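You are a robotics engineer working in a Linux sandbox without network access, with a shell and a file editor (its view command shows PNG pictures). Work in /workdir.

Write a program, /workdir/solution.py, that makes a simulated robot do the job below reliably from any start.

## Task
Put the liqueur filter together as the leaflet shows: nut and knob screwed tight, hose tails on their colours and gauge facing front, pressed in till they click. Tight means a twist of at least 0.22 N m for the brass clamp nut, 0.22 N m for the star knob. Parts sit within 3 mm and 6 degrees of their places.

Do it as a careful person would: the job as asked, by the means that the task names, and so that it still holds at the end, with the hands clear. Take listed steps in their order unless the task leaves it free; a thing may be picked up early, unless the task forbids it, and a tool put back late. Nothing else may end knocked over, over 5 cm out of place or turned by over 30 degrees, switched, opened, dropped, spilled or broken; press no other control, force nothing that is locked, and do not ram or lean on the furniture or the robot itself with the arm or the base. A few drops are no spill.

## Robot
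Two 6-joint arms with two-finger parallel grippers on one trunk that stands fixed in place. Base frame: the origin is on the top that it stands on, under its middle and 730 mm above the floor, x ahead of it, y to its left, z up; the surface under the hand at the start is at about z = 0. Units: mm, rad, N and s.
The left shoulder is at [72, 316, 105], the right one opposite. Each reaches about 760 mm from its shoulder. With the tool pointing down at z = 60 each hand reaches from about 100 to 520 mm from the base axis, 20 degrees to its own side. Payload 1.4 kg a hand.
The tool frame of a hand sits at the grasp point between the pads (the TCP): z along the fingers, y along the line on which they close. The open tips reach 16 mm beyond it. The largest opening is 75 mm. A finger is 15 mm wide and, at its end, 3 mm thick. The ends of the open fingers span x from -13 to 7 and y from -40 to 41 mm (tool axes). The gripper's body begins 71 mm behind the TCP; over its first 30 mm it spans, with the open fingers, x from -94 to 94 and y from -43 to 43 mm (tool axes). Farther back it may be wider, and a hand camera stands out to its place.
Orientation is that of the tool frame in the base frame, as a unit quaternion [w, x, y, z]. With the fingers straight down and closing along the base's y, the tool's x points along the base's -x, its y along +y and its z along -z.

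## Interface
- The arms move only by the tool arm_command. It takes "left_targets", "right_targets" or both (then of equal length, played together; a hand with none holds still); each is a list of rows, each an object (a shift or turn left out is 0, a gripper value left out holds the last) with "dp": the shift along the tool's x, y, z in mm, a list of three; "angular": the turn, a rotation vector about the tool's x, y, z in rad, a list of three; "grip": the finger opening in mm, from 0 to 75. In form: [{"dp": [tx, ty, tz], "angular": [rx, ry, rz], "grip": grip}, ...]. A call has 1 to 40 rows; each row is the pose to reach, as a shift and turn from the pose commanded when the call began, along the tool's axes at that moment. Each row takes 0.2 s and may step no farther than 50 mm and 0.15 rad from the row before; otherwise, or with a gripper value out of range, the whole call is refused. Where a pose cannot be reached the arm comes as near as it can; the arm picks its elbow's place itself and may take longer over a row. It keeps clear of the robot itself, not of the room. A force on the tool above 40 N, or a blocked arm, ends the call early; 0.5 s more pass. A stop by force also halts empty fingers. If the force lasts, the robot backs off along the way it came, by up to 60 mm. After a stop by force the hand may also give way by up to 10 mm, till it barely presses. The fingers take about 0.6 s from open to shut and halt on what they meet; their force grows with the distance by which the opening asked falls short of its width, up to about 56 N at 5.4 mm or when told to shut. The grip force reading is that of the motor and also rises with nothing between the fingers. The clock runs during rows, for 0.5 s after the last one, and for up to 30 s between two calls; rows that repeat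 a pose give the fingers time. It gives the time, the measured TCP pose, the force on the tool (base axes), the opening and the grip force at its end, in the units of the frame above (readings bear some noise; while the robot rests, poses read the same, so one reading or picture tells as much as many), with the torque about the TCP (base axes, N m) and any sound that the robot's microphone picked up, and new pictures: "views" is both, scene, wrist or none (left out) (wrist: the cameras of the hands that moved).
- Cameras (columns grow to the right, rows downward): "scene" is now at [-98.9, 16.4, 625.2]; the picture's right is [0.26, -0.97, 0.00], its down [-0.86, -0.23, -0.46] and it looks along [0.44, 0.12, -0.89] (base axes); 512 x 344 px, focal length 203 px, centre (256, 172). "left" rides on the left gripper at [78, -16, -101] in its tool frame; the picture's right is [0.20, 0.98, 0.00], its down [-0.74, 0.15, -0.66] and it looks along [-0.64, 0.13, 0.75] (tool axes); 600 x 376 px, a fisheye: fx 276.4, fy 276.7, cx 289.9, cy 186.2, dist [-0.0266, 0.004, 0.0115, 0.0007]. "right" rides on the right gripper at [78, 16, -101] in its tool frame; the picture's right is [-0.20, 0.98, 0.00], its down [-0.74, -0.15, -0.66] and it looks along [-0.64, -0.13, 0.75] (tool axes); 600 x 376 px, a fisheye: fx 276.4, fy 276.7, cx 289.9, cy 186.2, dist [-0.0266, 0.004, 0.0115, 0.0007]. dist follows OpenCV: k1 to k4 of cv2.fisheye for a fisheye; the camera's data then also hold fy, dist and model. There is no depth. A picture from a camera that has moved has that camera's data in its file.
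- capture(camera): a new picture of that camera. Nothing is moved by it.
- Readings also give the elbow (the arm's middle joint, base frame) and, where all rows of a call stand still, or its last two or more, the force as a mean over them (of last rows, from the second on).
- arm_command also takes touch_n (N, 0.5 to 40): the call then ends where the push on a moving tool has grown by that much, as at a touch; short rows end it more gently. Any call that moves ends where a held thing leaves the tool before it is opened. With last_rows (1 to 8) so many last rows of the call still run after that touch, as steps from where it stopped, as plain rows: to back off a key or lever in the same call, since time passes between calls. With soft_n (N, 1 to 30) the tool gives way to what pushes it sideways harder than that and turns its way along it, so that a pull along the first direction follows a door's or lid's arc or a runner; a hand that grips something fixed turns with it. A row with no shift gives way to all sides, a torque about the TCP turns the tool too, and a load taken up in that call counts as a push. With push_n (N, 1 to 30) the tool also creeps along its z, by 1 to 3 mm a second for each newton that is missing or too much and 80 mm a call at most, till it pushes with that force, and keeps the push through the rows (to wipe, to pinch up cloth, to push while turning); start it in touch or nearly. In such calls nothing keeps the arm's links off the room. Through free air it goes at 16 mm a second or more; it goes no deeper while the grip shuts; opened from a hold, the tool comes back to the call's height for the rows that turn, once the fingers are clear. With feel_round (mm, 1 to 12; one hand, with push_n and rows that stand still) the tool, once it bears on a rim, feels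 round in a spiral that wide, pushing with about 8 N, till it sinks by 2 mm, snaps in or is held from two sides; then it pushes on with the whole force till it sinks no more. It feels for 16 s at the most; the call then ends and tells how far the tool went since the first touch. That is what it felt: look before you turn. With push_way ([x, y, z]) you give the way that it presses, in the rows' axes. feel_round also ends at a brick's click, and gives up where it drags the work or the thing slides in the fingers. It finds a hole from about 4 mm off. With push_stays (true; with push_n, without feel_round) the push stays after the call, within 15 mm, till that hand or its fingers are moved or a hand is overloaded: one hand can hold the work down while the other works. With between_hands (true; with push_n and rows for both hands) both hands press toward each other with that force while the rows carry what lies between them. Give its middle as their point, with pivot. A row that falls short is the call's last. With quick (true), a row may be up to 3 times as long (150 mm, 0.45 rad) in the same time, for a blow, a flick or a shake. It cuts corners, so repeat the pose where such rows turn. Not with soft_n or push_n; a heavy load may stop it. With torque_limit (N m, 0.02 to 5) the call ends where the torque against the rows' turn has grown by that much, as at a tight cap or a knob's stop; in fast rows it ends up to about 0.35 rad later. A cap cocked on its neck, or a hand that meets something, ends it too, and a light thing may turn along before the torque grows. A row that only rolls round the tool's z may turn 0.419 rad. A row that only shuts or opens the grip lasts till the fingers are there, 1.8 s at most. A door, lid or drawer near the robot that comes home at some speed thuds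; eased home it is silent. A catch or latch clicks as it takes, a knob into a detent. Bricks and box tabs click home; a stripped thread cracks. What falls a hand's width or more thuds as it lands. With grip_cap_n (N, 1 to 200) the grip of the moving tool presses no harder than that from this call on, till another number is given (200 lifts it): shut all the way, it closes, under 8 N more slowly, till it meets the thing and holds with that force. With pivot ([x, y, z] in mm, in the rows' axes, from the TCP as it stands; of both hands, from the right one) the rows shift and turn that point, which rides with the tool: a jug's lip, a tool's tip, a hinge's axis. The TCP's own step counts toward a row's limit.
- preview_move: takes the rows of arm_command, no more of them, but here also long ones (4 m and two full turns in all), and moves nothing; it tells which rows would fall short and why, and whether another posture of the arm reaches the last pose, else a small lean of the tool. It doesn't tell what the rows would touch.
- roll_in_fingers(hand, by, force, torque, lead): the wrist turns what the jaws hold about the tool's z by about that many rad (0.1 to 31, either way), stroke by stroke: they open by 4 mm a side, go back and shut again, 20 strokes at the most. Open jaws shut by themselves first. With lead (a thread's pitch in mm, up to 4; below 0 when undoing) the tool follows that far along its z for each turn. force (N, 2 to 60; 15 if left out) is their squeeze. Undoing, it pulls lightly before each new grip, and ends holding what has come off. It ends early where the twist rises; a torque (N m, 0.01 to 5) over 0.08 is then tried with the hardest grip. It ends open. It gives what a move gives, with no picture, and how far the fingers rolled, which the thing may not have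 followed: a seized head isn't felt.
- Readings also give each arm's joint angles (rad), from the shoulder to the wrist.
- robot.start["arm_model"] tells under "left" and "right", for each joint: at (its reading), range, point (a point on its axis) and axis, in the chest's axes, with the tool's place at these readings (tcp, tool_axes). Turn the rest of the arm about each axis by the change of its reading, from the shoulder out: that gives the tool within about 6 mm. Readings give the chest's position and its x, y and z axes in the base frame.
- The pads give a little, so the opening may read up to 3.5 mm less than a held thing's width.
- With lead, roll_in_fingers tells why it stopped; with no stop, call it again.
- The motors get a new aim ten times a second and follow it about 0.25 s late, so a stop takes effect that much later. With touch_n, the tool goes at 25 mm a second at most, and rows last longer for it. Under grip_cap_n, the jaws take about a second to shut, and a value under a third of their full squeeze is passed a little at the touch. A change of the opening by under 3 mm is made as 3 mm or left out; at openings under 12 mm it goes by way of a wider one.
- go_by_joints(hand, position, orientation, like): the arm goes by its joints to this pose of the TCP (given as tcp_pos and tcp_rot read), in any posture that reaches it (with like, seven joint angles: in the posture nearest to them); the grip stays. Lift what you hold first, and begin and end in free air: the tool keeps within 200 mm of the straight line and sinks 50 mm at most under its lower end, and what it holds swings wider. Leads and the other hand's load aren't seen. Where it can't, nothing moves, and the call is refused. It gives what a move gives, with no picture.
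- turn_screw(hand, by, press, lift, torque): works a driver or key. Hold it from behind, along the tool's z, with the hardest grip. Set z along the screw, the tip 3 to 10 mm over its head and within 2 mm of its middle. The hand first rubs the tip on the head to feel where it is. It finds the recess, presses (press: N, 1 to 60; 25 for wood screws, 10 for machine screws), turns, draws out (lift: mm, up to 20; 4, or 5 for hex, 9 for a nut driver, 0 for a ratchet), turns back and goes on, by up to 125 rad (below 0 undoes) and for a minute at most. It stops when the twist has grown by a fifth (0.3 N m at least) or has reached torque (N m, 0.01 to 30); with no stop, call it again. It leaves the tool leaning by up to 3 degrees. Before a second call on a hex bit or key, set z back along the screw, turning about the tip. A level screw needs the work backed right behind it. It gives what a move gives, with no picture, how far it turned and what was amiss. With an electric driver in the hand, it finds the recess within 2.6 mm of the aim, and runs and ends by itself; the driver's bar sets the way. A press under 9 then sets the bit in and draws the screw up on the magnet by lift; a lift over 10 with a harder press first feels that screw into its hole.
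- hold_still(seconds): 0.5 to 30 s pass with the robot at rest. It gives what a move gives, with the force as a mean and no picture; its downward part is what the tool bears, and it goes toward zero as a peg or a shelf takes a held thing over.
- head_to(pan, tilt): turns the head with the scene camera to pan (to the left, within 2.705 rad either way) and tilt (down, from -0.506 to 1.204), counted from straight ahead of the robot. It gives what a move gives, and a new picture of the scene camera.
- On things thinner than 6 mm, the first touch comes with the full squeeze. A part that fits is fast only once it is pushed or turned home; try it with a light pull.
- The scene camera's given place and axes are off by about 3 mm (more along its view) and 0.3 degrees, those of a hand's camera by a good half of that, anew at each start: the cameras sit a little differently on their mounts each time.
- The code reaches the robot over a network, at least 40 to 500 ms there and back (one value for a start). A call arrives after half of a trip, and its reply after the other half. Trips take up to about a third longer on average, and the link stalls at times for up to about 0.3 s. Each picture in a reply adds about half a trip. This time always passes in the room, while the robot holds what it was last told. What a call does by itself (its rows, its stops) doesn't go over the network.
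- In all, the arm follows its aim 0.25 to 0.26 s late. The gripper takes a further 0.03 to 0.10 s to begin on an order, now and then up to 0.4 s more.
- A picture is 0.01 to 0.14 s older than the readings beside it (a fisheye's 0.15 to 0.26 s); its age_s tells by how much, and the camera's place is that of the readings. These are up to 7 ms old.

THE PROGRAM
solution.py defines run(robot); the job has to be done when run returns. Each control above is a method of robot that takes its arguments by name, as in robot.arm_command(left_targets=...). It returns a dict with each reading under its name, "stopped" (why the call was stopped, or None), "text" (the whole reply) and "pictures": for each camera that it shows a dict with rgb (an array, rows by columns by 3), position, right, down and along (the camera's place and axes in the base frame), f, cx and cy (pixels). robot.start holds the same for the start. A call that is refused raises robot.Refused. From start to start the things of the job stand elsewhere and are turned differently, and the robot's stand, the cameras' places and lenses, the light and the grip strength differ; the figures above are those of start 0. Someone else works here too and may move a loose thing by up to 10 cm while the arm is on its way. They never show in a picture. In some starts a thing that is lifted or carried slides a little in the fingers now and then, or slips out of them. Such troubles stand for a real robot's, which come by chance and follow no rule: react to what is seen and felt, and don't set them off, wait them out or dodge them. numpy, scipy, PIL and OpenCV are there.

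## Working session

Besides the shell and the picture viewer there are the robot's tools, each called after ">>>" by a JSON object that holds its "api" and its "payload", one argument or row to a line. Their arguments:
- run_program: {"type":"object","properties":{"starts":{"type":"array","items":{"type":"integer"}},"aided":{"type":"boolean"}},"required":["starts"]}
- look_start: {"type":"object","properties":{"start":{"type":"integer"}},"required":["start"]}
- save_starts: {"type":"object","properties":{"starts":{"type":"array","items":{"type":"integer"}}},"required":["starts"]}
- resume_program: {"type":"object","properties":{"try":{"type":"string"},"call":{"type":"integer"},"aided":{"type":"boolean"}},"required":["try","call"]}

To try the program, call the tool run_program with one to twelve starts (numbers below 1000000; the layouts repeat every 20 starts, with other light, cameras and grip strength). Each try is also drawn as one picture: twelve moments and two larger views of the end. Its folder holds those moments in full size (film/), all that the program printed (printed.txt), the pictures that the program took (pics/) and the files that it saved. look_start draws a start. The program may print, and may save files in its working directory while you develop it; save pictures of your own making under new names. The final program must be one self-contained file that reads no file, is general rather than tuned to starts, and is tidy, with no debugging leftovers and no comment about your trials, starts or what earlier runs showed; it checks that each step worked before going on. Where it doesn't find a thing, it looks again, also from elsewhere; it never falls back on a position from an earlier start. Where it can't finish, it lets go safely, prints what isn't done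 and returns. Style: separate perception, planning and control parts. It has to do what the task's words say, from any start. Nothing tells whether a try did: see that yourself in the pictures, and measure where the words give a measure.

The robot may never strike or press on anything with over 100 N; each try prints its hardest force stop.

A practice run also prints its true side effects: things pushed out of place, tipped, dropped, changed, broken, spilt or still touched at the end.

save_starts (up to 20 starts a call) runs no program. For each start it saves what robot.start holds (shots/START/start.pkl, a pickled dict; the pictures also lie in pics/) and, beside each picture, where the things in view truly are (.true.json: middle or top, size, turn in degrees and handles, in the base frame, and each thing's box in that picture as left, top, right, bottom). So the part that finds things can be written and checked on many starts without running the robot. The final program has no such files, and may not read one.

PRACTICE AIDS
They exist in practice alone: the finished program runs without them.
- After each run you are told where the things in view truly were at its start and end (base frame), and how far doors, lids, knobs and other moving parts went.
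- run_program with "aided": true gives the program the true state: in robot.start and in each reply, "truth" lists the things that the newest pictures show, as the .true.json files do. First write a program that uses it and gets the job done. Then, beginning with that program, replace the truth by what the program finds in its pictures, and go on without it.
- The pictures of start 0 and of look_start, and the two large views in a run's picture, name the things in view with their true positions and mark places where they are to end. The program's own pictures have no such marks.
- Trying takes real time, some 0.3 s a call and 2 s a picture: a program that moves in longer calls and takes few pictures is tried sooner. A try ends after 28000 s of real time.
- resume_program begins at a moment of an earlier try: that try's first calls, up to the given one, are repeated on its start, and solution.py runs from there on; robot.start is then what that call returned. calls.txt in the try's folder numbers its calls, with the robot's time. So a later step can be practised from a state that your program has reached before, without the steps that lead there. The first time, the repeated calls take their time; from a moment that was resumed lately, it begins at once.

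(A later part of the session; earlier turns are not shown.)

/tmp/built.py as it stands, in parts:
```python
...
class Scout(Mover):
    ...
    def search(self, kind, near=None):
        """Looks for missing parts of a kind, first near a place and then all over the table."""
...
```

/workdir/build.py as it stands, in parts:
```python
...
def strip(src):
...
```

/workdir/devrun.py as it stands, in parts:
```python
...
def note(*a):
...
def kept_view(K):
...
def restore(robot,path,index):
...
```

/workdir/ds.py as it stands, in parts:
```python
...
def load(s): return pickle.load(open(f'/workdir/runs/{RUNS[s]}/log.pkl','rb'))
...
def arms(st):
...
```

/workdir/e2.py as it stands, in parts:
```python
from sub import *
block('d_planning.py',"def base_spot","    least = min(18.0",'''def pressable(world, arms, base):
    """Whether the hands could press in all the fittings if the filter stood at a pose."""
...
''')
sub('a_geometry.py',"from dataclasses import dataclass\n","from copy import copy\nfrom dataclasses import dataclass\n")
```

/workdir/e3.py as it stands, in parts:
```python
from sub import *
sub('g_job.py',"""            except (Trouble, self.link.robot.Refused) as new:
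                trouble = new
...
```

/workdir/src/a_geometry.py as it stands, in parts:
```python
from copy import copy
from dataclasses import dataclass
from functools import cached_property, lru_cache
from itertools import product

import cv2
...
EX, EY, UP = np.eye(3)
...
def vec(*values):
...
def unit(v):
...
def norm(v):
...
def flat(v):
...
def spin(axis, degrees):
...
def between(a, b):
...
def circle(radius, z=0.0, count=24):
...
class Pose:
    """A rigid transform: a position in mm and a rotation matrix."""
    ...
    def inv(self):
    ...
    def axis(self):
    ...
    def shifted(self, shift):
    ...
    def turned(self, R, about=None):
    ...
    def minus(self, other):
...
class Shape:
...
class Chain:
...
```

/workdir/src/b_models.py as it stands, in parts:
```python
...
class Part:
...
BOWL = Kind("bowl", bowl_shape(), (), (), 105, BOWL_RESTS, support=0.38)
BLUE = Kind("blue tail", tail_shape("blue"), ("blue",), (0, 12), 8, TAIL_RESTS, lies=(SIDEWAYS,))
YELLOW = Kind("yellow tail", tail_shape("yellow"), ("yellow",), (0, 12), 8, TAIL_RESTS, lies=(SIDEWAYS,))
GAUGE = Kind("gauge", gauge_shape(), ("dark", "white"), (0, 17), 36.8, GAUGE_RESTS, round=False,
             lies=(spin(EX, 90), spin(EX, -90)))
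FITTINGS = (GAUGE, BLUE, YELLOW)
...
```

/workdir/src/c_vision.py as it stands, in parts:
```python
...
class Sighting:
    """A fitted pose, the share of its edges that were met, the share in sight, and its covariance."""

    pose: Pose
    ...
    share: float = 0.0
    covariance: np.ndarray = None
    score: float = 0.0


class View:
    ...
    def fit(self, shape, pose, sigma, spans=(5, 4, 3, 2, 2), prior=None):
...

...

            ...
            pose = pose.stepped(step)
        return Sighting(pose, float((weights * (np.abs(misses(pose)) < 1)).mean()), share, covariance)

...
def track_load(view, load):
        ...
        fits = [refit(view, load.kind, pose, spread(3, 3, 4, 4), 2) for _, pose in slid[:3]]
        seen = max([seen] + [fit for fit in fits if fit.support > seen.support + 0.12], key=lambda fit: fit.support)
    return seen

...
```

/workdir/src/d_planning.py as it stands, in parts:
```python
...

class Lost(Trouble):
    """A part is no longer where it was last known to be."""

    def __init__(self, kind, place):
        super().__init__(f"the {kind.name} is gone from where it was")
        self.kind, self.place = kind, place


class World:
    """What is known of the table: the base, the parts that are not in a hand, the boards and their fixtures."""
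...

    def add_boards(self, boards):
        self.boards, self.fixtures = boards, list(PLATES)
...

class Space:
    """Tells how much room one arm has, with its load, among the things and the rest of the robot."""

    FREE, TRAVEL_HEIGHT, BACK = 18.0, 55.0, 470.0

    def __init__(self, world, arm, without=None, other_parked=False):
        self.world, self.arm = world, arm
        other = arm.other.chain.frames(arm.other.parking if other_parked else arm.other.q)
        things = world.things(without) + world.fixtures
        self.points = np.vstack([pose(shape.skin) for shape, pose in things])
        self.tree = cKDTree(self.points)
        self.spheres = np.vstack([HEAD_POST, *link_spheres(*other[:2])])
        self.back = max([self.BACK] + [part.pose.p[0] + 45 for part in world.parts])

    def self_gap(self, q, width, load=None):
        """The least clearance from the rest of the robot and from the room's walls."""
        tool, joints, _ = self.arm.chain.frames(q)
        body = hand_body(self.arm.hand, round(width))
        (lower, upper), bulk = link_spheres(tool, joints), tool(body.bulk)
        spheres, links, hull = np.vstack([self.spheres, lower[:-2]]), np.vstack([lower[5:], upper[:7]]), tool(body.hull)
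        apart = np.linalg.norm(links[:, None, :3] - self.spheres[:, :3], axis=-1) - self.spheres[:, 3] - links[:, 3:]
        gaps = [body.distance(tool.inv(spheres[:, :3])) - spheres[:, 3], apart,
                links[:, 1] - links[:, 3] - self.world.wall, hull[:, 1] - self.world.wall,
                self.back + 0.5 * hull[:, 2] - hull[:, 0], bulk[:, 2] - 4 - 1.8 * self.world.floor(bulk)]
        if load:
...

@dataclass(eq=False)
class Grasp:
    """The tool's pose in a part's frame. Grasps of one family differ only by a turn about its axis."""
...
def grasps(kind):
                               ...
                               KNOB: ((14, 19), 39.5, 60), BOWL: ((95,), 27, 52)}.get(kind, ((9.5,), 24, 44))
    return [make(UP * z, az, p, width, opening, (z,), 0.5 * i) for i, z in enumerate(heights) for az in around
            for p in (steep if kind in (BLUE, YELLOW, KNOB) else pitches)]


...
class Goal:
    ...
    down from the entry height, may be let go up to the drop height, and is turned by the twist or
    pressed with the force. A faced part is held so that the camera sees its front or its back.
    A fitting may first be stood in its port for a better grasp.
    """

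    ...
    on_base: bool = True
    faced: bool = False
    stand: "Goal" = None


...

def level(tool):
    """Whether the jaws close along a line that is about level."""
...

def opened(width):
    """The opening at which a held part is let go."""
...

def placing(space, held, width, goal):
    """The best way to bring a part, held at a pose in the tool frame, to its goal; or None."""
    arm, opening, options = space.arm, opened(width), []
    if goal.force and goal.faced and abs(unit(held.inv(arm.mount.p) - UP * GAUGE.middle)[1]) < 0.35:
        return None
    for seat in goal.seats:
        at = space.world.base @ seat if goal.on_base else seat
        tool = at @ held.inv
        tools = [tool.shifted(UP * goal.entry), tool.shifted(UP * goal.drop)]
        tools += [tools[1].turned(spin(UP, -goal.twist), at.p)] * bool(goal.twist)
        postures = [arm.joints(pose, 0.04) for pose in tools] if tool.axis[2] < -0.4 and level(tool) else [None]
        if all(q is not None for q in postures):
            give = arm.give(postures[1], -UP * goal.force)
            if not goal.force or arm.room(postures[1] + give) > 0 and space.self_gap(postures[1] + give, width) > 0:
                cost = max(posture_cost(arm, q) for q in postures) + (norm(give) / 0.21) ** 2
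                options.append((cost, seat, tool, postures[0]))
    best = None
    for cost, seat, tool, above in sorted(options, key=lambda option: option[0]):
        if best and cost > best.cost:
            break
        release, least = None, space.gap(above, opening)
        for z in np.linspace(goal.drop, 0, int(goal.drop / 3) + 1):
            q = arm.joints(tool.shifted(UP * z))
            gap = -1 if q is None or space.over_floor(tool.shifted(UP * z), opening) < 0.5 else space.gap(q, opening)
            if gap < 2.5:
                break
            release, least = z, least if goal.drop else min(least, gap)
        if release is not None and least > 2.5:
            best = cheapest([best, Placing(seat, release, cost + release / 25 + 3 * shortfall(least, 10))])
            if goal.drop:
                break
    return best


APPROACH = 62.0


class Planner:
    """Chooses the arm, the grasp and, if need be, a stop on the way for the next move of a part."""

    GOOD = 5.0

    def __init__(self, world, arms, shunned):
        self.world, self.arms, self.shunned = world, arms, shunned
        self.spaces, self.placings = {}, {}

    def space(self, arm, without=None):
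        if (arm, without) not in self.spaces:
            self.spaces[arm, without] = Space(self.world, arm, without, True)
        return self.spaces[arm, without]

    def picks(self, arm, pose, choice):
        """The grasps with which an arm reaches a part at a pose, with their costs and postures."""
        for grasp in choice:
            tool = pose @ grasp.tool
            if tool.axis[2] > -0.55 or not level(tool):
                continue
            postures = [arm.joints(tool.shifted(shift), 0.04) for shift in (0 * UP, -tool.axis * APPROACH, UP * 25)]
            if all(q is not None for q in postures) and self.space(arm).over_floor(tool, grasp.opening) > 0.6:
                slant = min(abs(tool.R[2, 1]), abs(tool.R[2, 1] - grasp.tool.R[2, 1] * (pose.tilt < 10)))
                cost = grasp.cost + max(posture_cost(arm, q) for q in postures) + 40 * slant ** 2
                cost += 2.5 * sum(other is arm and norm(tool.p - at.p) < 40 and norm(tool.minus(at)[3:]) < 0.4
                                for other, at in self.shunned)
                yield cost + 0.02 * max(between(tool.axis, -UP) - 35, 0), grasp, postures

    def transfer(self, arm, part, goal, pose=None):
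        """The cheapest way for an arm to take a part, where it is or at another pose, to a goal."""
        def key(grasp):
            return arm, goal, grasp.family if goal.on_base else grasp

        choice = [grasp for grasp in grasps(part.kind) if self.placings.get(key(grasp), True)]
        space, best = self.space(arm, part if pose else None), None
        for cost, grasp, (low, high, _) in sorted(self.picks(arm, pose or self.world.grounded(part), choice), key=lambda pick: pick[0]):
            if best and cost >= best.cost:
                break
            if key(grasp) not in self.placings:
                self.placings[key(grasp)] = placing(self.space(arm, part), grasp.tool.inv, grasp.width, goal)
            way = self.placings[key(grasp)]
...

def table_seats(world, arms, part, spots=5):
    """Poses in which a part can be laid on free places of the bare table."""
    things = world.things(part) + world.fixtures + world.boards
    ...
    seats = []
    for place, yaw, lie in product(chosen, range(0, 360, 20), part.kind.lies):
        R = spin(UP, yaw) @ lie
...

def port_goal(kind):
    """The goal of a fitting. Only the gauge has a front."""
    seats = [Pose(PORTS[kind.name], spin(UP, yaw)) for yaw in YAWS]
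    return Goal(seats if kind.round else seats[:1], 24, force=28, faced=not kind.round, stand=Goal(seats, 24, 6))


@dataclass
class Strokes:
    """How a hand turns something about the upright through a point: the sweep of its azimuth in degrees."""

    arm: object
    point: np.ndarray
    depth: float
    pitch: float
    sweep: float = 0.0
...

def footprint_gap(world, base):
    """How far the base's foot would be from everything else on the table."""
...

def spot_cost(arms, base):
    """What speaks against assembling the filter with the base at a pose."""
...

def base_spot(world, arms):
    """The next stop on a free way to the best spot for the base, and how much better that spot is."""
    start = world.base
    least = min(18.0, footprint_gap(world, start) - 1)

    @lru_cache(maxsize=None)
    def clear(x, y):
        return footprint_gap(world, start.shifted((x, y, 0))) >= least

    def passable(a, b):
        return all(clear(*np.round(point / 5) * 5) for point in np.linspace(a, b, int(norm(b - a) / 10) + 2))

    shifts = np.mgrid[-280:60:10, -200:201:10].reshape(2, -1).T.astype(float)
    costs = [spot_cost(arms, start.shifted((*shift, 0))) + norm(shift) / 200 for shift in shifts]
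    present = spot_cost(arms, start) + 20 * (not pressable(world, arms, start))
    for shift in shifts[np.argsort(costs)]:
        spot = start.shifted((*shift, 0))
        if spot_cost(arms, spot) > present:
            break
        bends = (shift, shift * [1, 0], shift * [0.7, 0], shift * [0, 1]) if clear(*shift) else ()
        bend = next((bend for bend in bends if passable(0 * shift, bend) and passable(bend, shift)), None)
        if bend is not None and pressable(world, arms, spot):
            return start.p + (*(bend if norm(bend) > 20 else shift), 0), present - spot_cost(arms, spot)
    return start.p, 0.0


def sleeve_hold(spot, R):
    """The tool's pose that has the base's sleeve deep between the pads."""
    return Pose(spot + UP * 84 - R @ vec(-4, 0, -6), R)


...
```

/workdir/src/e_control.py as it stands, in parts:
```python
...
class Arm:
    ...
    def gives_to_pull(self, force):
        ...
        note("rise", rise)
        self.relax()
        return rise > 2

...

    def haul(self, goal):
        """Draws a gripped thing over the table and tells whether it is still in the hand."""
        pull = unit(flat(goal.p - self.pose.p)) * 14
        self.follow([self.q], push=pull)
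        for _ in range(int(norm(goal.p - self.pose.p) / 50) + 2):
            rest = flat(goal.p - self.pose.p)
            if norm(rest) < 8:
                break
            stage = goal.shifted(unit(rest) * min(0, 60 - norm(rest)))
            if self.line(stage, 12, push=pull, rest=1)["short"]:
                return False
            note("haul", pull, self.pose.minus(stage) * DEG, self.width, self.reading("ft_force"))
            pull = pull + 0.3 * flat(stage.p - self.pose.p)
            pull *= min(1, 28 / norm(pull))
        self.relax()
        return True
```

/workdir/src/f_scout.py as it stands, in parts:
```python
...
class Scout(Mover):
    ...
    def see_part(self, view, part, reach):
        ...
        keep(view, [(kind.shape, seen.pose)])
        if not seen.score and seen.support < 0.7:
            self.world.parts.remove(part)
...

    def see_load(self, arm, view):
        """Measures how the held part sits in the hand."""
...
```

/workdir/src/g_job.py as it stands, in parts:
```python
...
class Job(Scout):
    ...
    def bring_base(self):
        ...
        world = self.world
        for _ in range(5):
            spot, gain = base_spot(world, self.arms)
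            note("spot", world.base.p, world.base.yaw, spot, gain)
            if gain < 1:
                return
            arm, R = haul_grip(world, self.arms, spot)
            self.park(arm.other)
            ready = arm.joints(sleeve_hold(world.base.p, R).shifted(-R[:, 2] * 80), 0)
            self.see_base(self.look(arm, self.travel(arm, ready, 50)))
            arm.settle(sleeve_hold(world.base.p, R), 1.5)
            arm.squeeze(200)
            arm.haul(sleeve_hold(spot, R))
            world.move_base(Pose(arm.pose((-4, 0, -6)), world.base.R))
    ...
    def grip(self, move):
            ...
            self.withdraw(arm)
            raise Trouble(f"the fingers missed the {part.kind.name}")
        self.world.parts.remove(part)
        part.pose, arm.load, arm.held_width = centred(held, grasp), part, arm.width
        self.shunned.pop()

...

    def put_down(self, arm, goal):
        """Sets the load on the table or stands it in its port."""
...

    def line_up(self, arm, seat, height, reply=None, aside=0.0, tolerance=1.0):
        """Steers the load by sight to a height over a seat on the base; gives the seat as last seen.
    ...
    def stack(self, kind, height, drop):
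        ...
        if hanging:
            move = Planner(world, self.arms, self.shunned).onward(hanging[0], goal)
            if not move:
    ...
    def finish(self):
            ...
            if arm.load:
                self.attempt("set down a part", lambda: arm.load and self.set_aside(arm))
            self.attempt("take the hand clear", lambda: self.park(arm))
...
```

View /workdir/v/a.png

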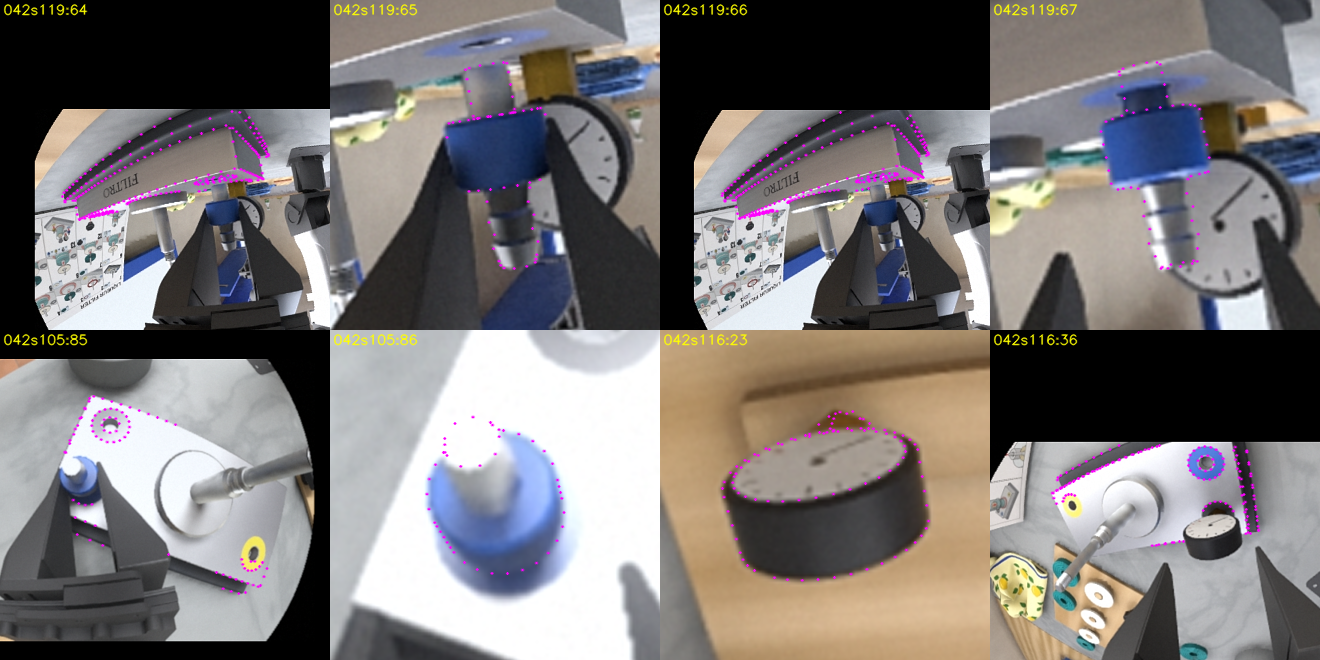

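```bash
cd /workdir && for f in runs/*/log.txt; do grep -q "left the tool" $f && python3 - $f <<'EOF'
import sys
L=open(sys.argv[1]).read().split('\n')
for i,l in enumerate(L):
    if 'left the tool' in l:
        w=[x for x in L[:i] if ' width ' in x or 'STEP 1 ' in x][-1:]; p=[x for x in L[:i] if ' plan ' in x][-1:]
        print(sys.argv[1][5:-8],l[:42],'|',w and w[0][:20],'|',p and p[0][6:50],'|',L[i-1][:30])
EOF
done; grep -h " load " runs/03[5-9]*/log.txt runs/04*/log.txt | python3 -c "
import sys,re,numpy as np
n=0
for l in sys.stdin:
    v=np.array([float(x) for x in re.search(r'\[(.*)\]',l).group(1).split()]); n+=1
    if np.abs(v[:3]).max()>3.5 or np.abs(v[3:]).max()>4: print(l.strip())
print(n)"
```

```text
036_start0   198 STOPPED stopped in row 6 (left hand) |   196 width 6.90 38. | plan seal [321.8 -75.7  15.1] left 1.79 (42, |   196 width 6.90 38.80
036_start0   494 STOPPED stopped in row 4 (left hand) |   489 width 53.30 27 | plan drain disc [358.3 431.7  12.5] left 0.4 |   491 load 0.93 0.75 [-3.1 -0.
036_start0   494 short stopped in row 4 (left hand):  |   489 width 53.30 27 | plan drain disc [358.3 431.7  12.5] left 0.4 |   494 STOPPED stopped in row 4
036_start13   352 STOPPED stopped in row 12 (left hand |   347 width 55.50 5. | plan filter pad [339.9 203.6  15.7] left 0.7 |   349 load 0.67 0.85 [-0.2  0.
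036_start13   353 short stopped in row 12 (left hand): |   347 width 55.50 5. | plan filter pad [339.9 203.6  15.7] left 0.7 |   352 HEARD thud
037_start13   623 STOPPED stopped in row 5 (right hand |   618 width 35.10 31 | plan clamp nut [265.9 111.6  15.3] right 0.0 |   620 load 0.74 0.69 [-0.6 -0.
037_start13   624 short stopped in row 5 (right hand): |   618 width 35.10 31 | plan clamp nut [265.9 111.6  15.3] right 0.0 |   623 STOPPED stopped in row 5
037_start9   695 STOPPED stopped in row 18 (left hand |   666 width 57.00 6. | plan filter pad [313.5 382.4  19.8] left 0.4 |   690 down 71.90 0.15 [-0.3, 0
042_start104   130 STOPPED stopped in row 9 (left hand) |    80 STEP 1 draw th | [] |   127 haul [-13.5   3.7   0. ]
042_start105   498 STOPPED stopped in row 6 (right hand |   496 width 43.90 24 | plan gauge [432.4 -79.8   8.5] right 2.82 (- |   496 width 43.90 24.80
351 load 0.68 0.75 [-4.6 -0.3  2.5  0.2  0.  -0.1] #37
594 load 0.51 0.71 [ 2.8 -0.3  4.2 -0.2 -0.4  0.3] #76
367 load 0.41 0.85 [ 0.5 -0.9 -7.4  0.   1.7 -0. ] #85
602 load 0.84 0.91 [ 3.7 -0.6 -2.7 -0.1  0.2 -0. ] #127
297 load 0.78 0.87 [ 0.3 -0.  -4.1 -0.2 -0.6 -0.1] #50
246 load 0.82 0.90 [ 3.9  0.4  0.7 -0.6  0.1  0.5] #22
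717 load 0.78 0.89 [ 5.2  0.4  3.3 -0.4  0.9  0.3] #105
738 load 0.42 0.99 [ 6.1  0.2  7.7 -0.2  1.3  0.1] #112
516 load 0.30 0.86 [-11.9  -0.6   1.4  -2.2  -5.8   1.1] #7
156 load 0.90 0.49 [-23.7   2.3   4.3  -2.  -40.3  -1.6] #23
702 load 0.81 0.64 [ -0.7  -0.4  -0.8   0.2 -14.7   0. ] #70
402
```

```bash
cd /workdir && cp -r src src_042 && cat > e4.py <<'EOF'
from sub import *
D='d_planning.py'
# ---- leniency and the other arm's margin
block(D,"class Space:","    def self_gap",'''class Space:
    """Tells how much room one arm has, with its load, among the things and the rest of the robot.

    The slack, from 0 to 1, gives up the safety margins. Plans are made without it and carried out with it.
    """

    FREE, TRAVEL_HEIGHT, BACK, ARMS_APART = 18.0, 55.0, 470.0, 40.0

    def __init__(self, world, arm, without=None, other_parked=False, slack=0.0):
        self.world, self.arm, self.slack = world, arm, slack
        self.margin, self.floor_margin = 2.5 - 4 * slack, 0.6 - 2 * slack
        other = arm.other.chain.frames(arm.other.parking if other_parked else arm.other.q)
        things = world.things(without) + world.fixtures
        self.points = np.vstack([pose(shape.skin) for shape, pose in things])
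        self.tree = cKDTree(self.points)
        self.spheres = np.vstack([HEAD_POST, np.vstack(link_spheres(*other[:2])) + (0, 0, 0, self.ARMS_APART)])
        self.back = max([self.BACK] + [part.pose.p[0] + 45 for part in world.parts])

    def joints(self, tool):
        """The posture for a pose of the tool, or None unless its fingers point downward and close about level."""
        if tool.axis[2] < 0.1 * self.slack - 0.4 and abs(tool.R[2, 1]) < 0.3 + 0.1 * self.slack:
            return self.arm.joints(tool, 0.04 - 0.04 * self.slack)

''')
block(D,"def level(tool):","def opened",'')
block(D,"def placing(","APPROACH = 62.0",'''def placing(space, held, width, goal):
    """The best way to bring a part, held at a pose in the tool frame, to its goal; or None."""
    arm, opening, options = space.arm, opened(width), []
    if goal.faced and abs(unit(held.inv(arm.mount.p) - UP * GAUGE.middle)[1]) < 0.35 - 0.1 * space.slack:
        return None
    for seat in goal.seats:
        at = space.world.base @ seat if goal.on_base else seat
        tool = at @ held.inv
        tools = [tool.shifted(UP * goal.entry), tool.shifted(UP * goal.drop)]
        tools += [tools[1].turned(spin(UP, -goal.twist), at.p)] * bool(goal.twist)
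        postures = [space.joints(pose) for pose in tools]
        if all(q is not None for q in postures):
            give = arm.give(postures[1], -UP * goal.force * (1 - 0.3 * space.slack))
            if not goal.force or arm.room(postures[1] + give) > 0 and space.self_gap(postures[1] + give, width) > 0:
                cost = max(posture_cost(arm, q) for q in postures) + (norm(give) / 0.21) ** 2
                options.append((cost, seat, tool, postures[0]))
    best = None
    for cost, seat, tool, above in sorted(options, key=lambda option: option[0]):
        if best and cost > best.cost:
            break
        release, least = None, space.gap(above, opening)
        for z in np.linspace(goal.drop, 0, int(goal.drop / 3) + 1):
            lowered = tool.shifted(UP * z)
            q = space.joints(lowered)
            gap = -99 if q is None or space.over_floor(lowered, opening) < space.floor_margin else space.gap(q, opening)
            if gap < space.margin:
                break
            release, least = z, min(least, gap) if release is None else least
        if release is not None and least > space.margin:
            best = cheapest([best, Placing(seat, release, cost + release / 25 + 3 * shortfall(least, 10))])
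            if goal.drop and least > 6:
                break
    return best


''')
block(D,"class Planner:","def table_seats",'''class Planner:
    """Chooses the arm, the grasp and, if need be, a stop on the way for the next move of a part."""

    GOOD, STOP_COST = 5.0, 2.0

    def __init__(self, world, arms, shunned, slack=0.0):
        self.world, self.arms, self.shunned, self.slack = world, arms, shunned, slack
        self.spaces, self.placings, self.stands = {}, {}, {}

    def space(self, arm, without=None):
        if (arm, without) not in self.spaces:
            self.spaces[arm, without] = Space(self.world, arm, without, True, self.slack)
        return self.spaces[arm, without]

    def picks(self, arm, pose, choice):
        """The grasps with which an arm reaches a part at a pose, with their costs and postures."""
        space = self.space(arm)
        for grasp in choice:
            tool = pose @ grasp.tool
            shifts = (0 * UP, -tool.axis * APPROACH, UP * 25)
            postures = list(takewhile(lambda q: q is not None, (space.joints(tool.shifted(shift)) for shift in shifts)))
            if len(postures) == 3 and space.over_floor(tool, grasp.opening) > space.floor_margin:
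                slant = min(abs(tool.R[2, 1]), abs(tool.R[2, 1] - grasp.tool.R[2, 1] * (pose.tilt < 10)))
                cost = grasp.cost + max(posture_cost(arm, q) for q in postures) + 40 * slant ** 2
                cost += 2.5 * sum(other is arm and norm(tool.p - at.p) < 40 and norm(tool.minus(at)[3:]) < 0.4
                                  for other, at in self.shunned)
                yield cost + 0.02 * max(between(tool.axis, -UP) - 35, 0), grasp, postures

    def transfer(self, arm, part, goal, pose=None):
        """The cheapest way for an arm to take a part, where it is or at another pose, to a goal."""
        def key(grasp):
            return arm, goal, grasp.family if goal.on_base else grasp

        choice = [grasp for grasp in grasps(part.kind) if self.placings.get(key(grasp), True)]
        picks = sorted(self.picks(arm, pose or self.world.grounded(part), choice), key=lambda pick: pick[0])
        space, best = self.space(arm, part if pose else None), None
        for cost, grasp, (low, high, _) in picks:
            if best and cost >= best.cost:
                break
            if key(grasp) not in self.placings:
                self.placings[key(grasp)] = placing(self.space(arm, part), grasp.tool.inv, grasp.width, goal)
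            way = self.placings[key(grasp)]
            if way and not (best and cost + way.cost >= best.cost):
                for opening in (grasp.opening, grasp.width + 9):
                    gap = min(space.gap(q, opening) for q in (low, (low + high) / 2, high))
                    if gap > space.margin:
                        total = cost + way.cost + 5 * shortfall(gap, 10) + (opening < grasp.opening)
                        best = cheapest([best, Transfer(arm, part, replace(grasp, opening=opening), goal, total)])
                    if gap > 4:
                        break
        return best

    def direct(self, part, goal, pose=None):
        return cheapest(self.transfer(arm, part, goal, pose) for arm in self.arms)

    def by_way_of(self, part, stops, pose=None):
        """The cheapest move of a part to one of some stops, each a goal with the cost of going on from it."""
        for stop, onward in stops:
            move = self.direct(part, stop, pose)
            if move:
                return replace(move, cost=move.cost + self.STOP_COST + onward)

    @staticmethod
    def ranked(goal, moves):
        """Groups a goal's seats, the best first, by the cost of the moves that go on from them."""
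        options = sorted(((move.cost, seat) for move, seat in zip(moves, goal.seats) if move), key=lambda option: option[0])
        counts = {sum(cost <= options[0][0] + more for cost, _ in options) for more in (0.7, 2, np.inf)} - {0}
        return [(replace(goal, seats=[seat for _, seat in options[:n]]), options[n - 1][0]) for n in sorted(counts)]

    def onward(self, part, goal, pose=None):
        """The cheapest move of a part to its goal or, for a fitting, into any free port for a better grasp."""
        best = self.direct(part, goal, pose)
        if part.kind in FITTINGS and not (best and best.cost < self.GOOD):
            if part not in self.stands:
                stand = stand_goal(self.world, part)
                direct = lru_cache(lambda *seat: self.direct(part, goal, self.world.base @ Pose(seat[:3], spin(UP, seat[3]))))
                moves = [direct(*seat.p, seat.yaw * (not part.kind.round)) for seat in stand.seats]
                self.stands[part] = self.ranked(stand, moves)
            best = cheapest([best, self.by_way_of(part, self.stands[part], pose)])
        return best

    def relay(self, part, goal):
        """A move of a part to a place on the table from where it can go on."""
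        table = Goal(table_seats(self.world, self.arms, part, part.kind.lies), 30, on_base=False)
        return self.by_way_of(part, self.ranked(table, [self.onward(part, goal, pose) for pose in table.seats]))

    def next_move(self, parts, goal):
        """The next move of one of some parts toward a goal, or None."""
        best = cheapest(self.onward(part, goal) for part in parts)
        if not best or best.cost > 2.5 * self.GOOD:
            best = cheapest([best, self.relay(best.part if best else parts[0], goal)])
        return best


''')
sub(D,"def table_seats(world, arms, part, spots=5):\n    \"\"\"Poses in which a part can be laid on free places of the bare table.\"\"\"","def table_seats(world, arms, part, lies, spots=5):\n    \"\"\"Poses in which a part, turned in one of some ways, can be laid on free places of the bare table.\"\"\"")
sub(D,"range(0, 360, 20), part.kind.lies):","range(0, 360, 20), lies):")
block(D,"def port_goal(kind):","@dataclass\nclass Strokes",'''def port_goal(kind):
    """The goal of a fitting. Only the gauge has a front."""
    seats = [Pose(PORTS[kind.name], spin(UP, yaw)) for yaw in YAWS]
    return Goal(seats if kind.round else seats[:1], 24, force=28, faced=not kind.round)


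def stand_goal(world, part):
    """The goal of a fitting that is only to be stood loosely in any free port."""
    others = [other.pose.p for other in world.parts if other is not part]
    ports = [port for port in PORTS.values() if all(norm(other - world.base(port)) > 25 for other in others)]
    return Goal([Pose(port, spin(UP, yaw)) for port in ports for yaw in YAWS], 24, 6)


''')
sub(D,'''    pressed with the force. A faced part is held so that the camera sees its front or its back.
    A fitting may first be stood in its port for a better grasp.
''','''    pressed with the force. A faced part is held so that the camera sees its front or its back.
''')
sub(D,'''    faced: bool = False
    stand: "Goal" = None
''','''    faced: bool = False
''')
# ---- grasps by the barb
sub(D,'''    return [make(UP * z, az, p, width, opening, (z,), 0.5 * i) for i, z in enumerate(heights) for az in around
            for p in (steep if kind in (BLUE, YELLOW, KNOB) else pitches)]
''','''    barbs = [make(UP * 25, az, p, 11.5, 28, (25,), 1.5) for az in (0, 180) for p in steep if abs(p) > 50]
    return barbs * (kind in FITTINGS) + [make(UP * z, az, p, width, opening, (z,), 0.5 * i)
                                         for i, z in enumerate(heights) for az in around
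                                         for p in (steep if kind in (BLUE, YELLOW, KNOB) else pitches)]
''')
sub('b_models.py',"lies=(spin(EX, 90), spin(EX, -90)))","lies=(spin(EX, 90), spin(EX, -90), spin(EY, 69), spin(EY, -69)))")
sub('b_models.py',"TAIL_RESTS, lies=(SIDEWAYS,))","TAIL_RESTS, support=0.52, lies=(SIDEWAYS,))",2)
sub('a_geometry.py',"from dataclasses import dataclass\n","from dataclasses import dataclass, replace\n")
sub('a_geometry.py',"from itertools import product\n","from itertools import product, takewhile\n")
# ---- the base's way
block(D,"def footprint_gap","def spot_cost",'''def footprint_gaps(base, points):
    """How far points are from the base's foot; negative under it."""
    beyond = np.abs(base.inv(points)[:, :2]) - (115, 65)
    return np.linalg.norm(np.maximum(beyond, 0), axis=1) + np.minimum(beyond.max(1), 0)


''')
block(D,"def base_spot","def sleeve_hold",'''def base_spot(world, arms):
    """The next stop on a free way to the best spot for the base, and how much better that spot is."""
    start = world.base
    parts = [part.pose(part.kind.shape.hull) for part in world.parts if not part.mounted]
    points = np.vstack(parts + [pose(shape.points) for shape, pose in world.boards + world.fixtures] + [circle(50)])
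    least = np.minimum(footprint_gaps(start, points) - 4, 18)

    @lru_cache(maxsize=None)
    def clear(x, y):
        return (footprint_gaps(start.shifted((x, y, 0)), points) >= least).all()

    def passable(a, b):
        return all(clear(*np.round(point / 5) * 5) for point in np.linspace(a, b, int(norm(b - a) / 10) + 2))

    def cost(spot):
        return spot_cost(arms, spot) + sum(6 * shortfall(footprint_gaps(spot, part).min(), 55) for part in parts)

    shifts = np.mgrid[-280:60:10, -200:201:10].reshape(2, -1).T.astype(float)
    costs = vec(*[cost(start.shifted((*shift, 0))) + norm(shift) / 200 for shift in shifts])
    present = cost(start) + 20 * (not pressable(world, arms, start))
    for shift in shifts[np.argsort(costs)][:np.sum(costs < present)]:
        spot = start.shifted((*shift, 0))
        bends = (shift, shift * [1, 0], shift * [0.7, 0], shift * [0, 1]) if clear(*shift) else ()
        bend = next((bend for bend in bends if passable(0 * shift, bend) and passable(bend, shift)), None)
        if bend is not None and pressable(world, arms, spot):
            return vec(*(bend if norm(bend) > 20 else shift), 0), present - cost(spot)
    return np.zeros(3), 0.0


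''')
sub(D,'"""The next stop on a free way to the best spot for the base, and how much better that spot is."""','"""The base\'s next shift on a free way to the best spot, and how much better that spot is."""')
sub(D,"def base_spot(","def base_shift(")

G='g_job.py'
block(G,"        for _ in range(5):\n            spot, gain","            arm.squeeze(200)\n            arm.haul",'''        for _ in range(5):
            shift, gain = base_shift(world, self.arms)
            note("spot", world.base.p, world.base.yaw, shift, gain)
            if gain < 1.2:
                return
            arm, R = haul_grip(world, self.arms, world.base.p + shift)
            self.park(arm.other)
            ready = arm.joints(sleeve_hold(world.base.p, R).shifted(-R[:, 2] * 80), 0)
            self.see_base(self.look(arm, self.travel(arm, ready, 50)))
            arm.settle(sleeve_hold(world.base.p, R), 1.5)
''')
sub(G,"arm.haul(sleeve_hold(spot, R))","arm.haul(sleeve_hold(world.base.p + shift + unit(shift) * 8, R))")
block('e_control.py',"    def haul(self, goal):","        self.relax()\n        return True",'''    def haul(self, goal):
        """Draws a gripped thing over the table, taking a part of its weight."""
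        pull, lift = unit(flat(goal.p - self.pose.p)) * 9, UP * 8
        self.follow([self.q], push=pull + lift)
        for _ in range(int(norm(goal.p - self.pose.p) / 35) + 2):
            rest = flat(goal.p - self.pose.p)
            if norm(rest) < 8:
                break
            stage = goal.shifted(unit(rest) * min(0, 40 - norm(rest)))
            if self.line(stage, 10, push=pull + lift, rest=1)["short"]:
                return
            note("haul", pull, self.pose.minus(stage) * DEG, self.width, self.reading("ft_force"))
            if norm(flat(stage.p - self.pose.p)) > 25:
                break
            pull = pull + 0.3 * flat(stage.p - self.pose.p)
            pull *= min(1, 24 / norm(pull))
''')
sub('e_control.py',"        self.relax()\n        return True","        self.relax()")

block(G,"    def put_down(self","    def line_up(",'''    def way_to(self, arm, goal):
        """How the load, as it is held, can be brought to a goal; or None."""
        spaces = (Space(self.world, arm, other_parked=True, slack=slack) for slack in (0, 1))
        return next(filter(None, (placing(space, arm.load.pose, arm.held_width, goal) for space in spaces)), None)

    def put_down(self, arm, *goals):
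        """Sets the load on the table or stands it in a port: at the first of some goals that it can get to."""
        part = arm.load
        goal, way = next(((goal, way) for goal in goals for way in [self.way_to(arm, goal)] if way), (None, None))
        if not way:
            raise Trouble(f"the {part.kind.name} cannot be put down as it is held")
        if goal.on_base:
            self.enter_port(arm, way.seat, goal.entry)
        else:
            self.see_load(arm, self.look(arm, self.hover(arm, way.seat, goal.entry)))
            arm.settle(way.seat.shifted(UP * (way.release + 12)) @ part.pose.inv, 2)
            arm.carry(way.seat.shifted(UP * (way.release - 2)), 3, dither=True)
        self.see_part(self.let_go(arm, arm.pose @ part.pose, False), part, 8)
        part.pose = squared(part.kind, part.pose)

    def refuges(self, arm):
        """The goals at which a hand can get rid of its load, the best first."""
        world, part = self.world, arm.load
        goals = [stand_goal(world, part)] * (part.kind in FITTINGS)
        for lies, drop in ((part.kind.lies, 9), ([(arm.pose @ part.pose).R, hand_turn(0, 10) @ part.pose.R], 24)):
            goals.append(Goal(table_seats(world, [arm], part, lies), 40, drop, on_base=False))
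        return goals

    def next_move(self, kind, goal):
        """Finds a part of a kind and plans its next move toward a goal."""
        world = self.world
        if kind in self.last_seen or not world.loose(kind):
            self.search(kind, self.last_seen.pop(kind, None))
        if not world.loose(kind):
            raise Trouble(f"the {kind.name} is nowhere to be seen")
        planners = (Planner(world, self.arms, self.shunned, slack) for slack in (0, 0.6))
        move = next(filter(None, (planner.next_move(world.loose(kind), goal) for planner in planners)), None)
        if not move:
            raise world.lose(world.loose(kind)[0], "no hand can take")
        note("plan", kind.name, move.part.middle, move.arm.hand, move.cost, move.grasp.family, move.grasp.opening, "direct" if move.goal is goal else "stand" if move.goal.on_base else "table")
        return move

    def fetch(self, kind, goal):
        """Gets a part into a hand so that it can go to its goal. Gives the arm and the way."""
        for _ in range(6):
            for arm in self.arms:
                if arm.load:
                    way = arm.load.kind is kind and self.way_to(arm, goal)
                    if way:
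                        return arm, way
                    self.put_down(arm, *self.refuges(arm))
            move = self.next_move(kind, goal)
            self.take(move)
            if move.goal is not goal:
                self.put_down(move.arm, move.goal, *self.refuges(move.arm))
        raise Trouble(f"no grasp of the {kind.name} would do")

''')
sub(G,"lambda: arm.load and self.set_aside(arm))","lambda: arm.load and self.put_down(arm, *self.refuges(arm)))")
sub(G,'''            raise Trouble(f"the fingers missed the {part.kind.name}")''','''            raise self.world.lose(part, "the fingers missed")''')
sub(G,'''            world.parts.remove(part)
            raise Lost(kind, world.base.p)
''','''            raise world.lose(part, "the rod does not show")
''')
sub(G,"move = Planner(world, self.arms, self.shunned).onward(hanging[0], goal)","move = Planner(world, self.arms, self.shunned, 0.6).direct(hanging[0], goal)")
block(D,"class Lost(","class World:",'''class Lost(Trouble):
    """A part has to be looked for anew, first near a place."""

    def __init__(self, message, kind, place):
        super().__init__(message)
        self.kind, self.place = kind, place


''')
sub(D,"    def add_boards(self",'''    def lose(self, part, why):
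        """Forgets a part whose pose is in doubt. Gives the trouble that tells of it."""
        self.parts.remove(part)
        return Lost(f"{why} the {part.kind.name}", part.kind, part.middle)

    def add_boards(self''')
block('f_scout.py',"        if not seen.score and seen.support < 0.7:","    def see_load",'''        if not seen.score and seen.support < 0.65:
            raise self.world.lose(part, "the camera does not find")
        part.pose = like(part, seen.pose)
        moved = part.pose.minus(before)
        if norm(moved[:3]) > 12 or norm(moved[3:]) > 0.25:
            raise self.world.lose(part, "something has moved")

''')
# ---- evidence
V='c_vision.py'
sub(V,'''    """A fitted pose, the share of its edges that were met, the share in sight, and its covariance."""
''','''    """A fitted pose, the share of its edge points that were met, their share in sight and their number."""
''')
sub(V,'''    covariance: np.ndarray = None
    score: float = 0.0
''','''    count: int = 0
    covariance: np.ndarray = None
    score: float = 0.0

    @property
    def evidence(self):
        return self.count * (self.support - 0.3)
''')
sub(V,"mean()), share, covariance)","mean()), share, len(points), covariance)")
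sub(V,"        seen = max([seen] + [fit for fit in fits if fit.support > seen.support + 0.12], key=lambda fit: fit.support)\n","        better = [fit for fit in fits if fit.support > seen.support + 0.12 and fit.evidence > 1.1 * seen.evidence]\n        seen = max([seen] + better, key=lambda fit: fit.evidence)\n")
EOF
python3 e4.py; cat > t41.py <<'EOF'
import devrun; from devrun import *
job=restore(None,'runs/042_start100',15); arm=job.arms[0]
K=pickle.load(open('runs/042_start100/kept.pkl','rb'))
v=kept_view(K[23]); wrong=K[23][5]['items'][0][1]; v0=kept_view(K[22]); p0=K[22][5]['items'][0][1]
g=[g for g in grasps(GAUGE) if g.family==(35,0)][0]; load=Part(GAUGE,g.tool.inv)
s=track_load(v,load); print(s.support,s.count,s.evidence,(v.tool.inv@s.pose).minus(load.pose)*DEG)
s=refit(v,GAUGE,wrong,spread(3,3,4,4),2); print(s.support,s.count,s.evidence)
EOF
python3 t41.py
```

```text
0.6596317887306213 151 54.304400098323825 [ 0.7  0.5 -1.1  0.   0.  -0.9]
0.8961367011070251 88 52.46002969741821
```

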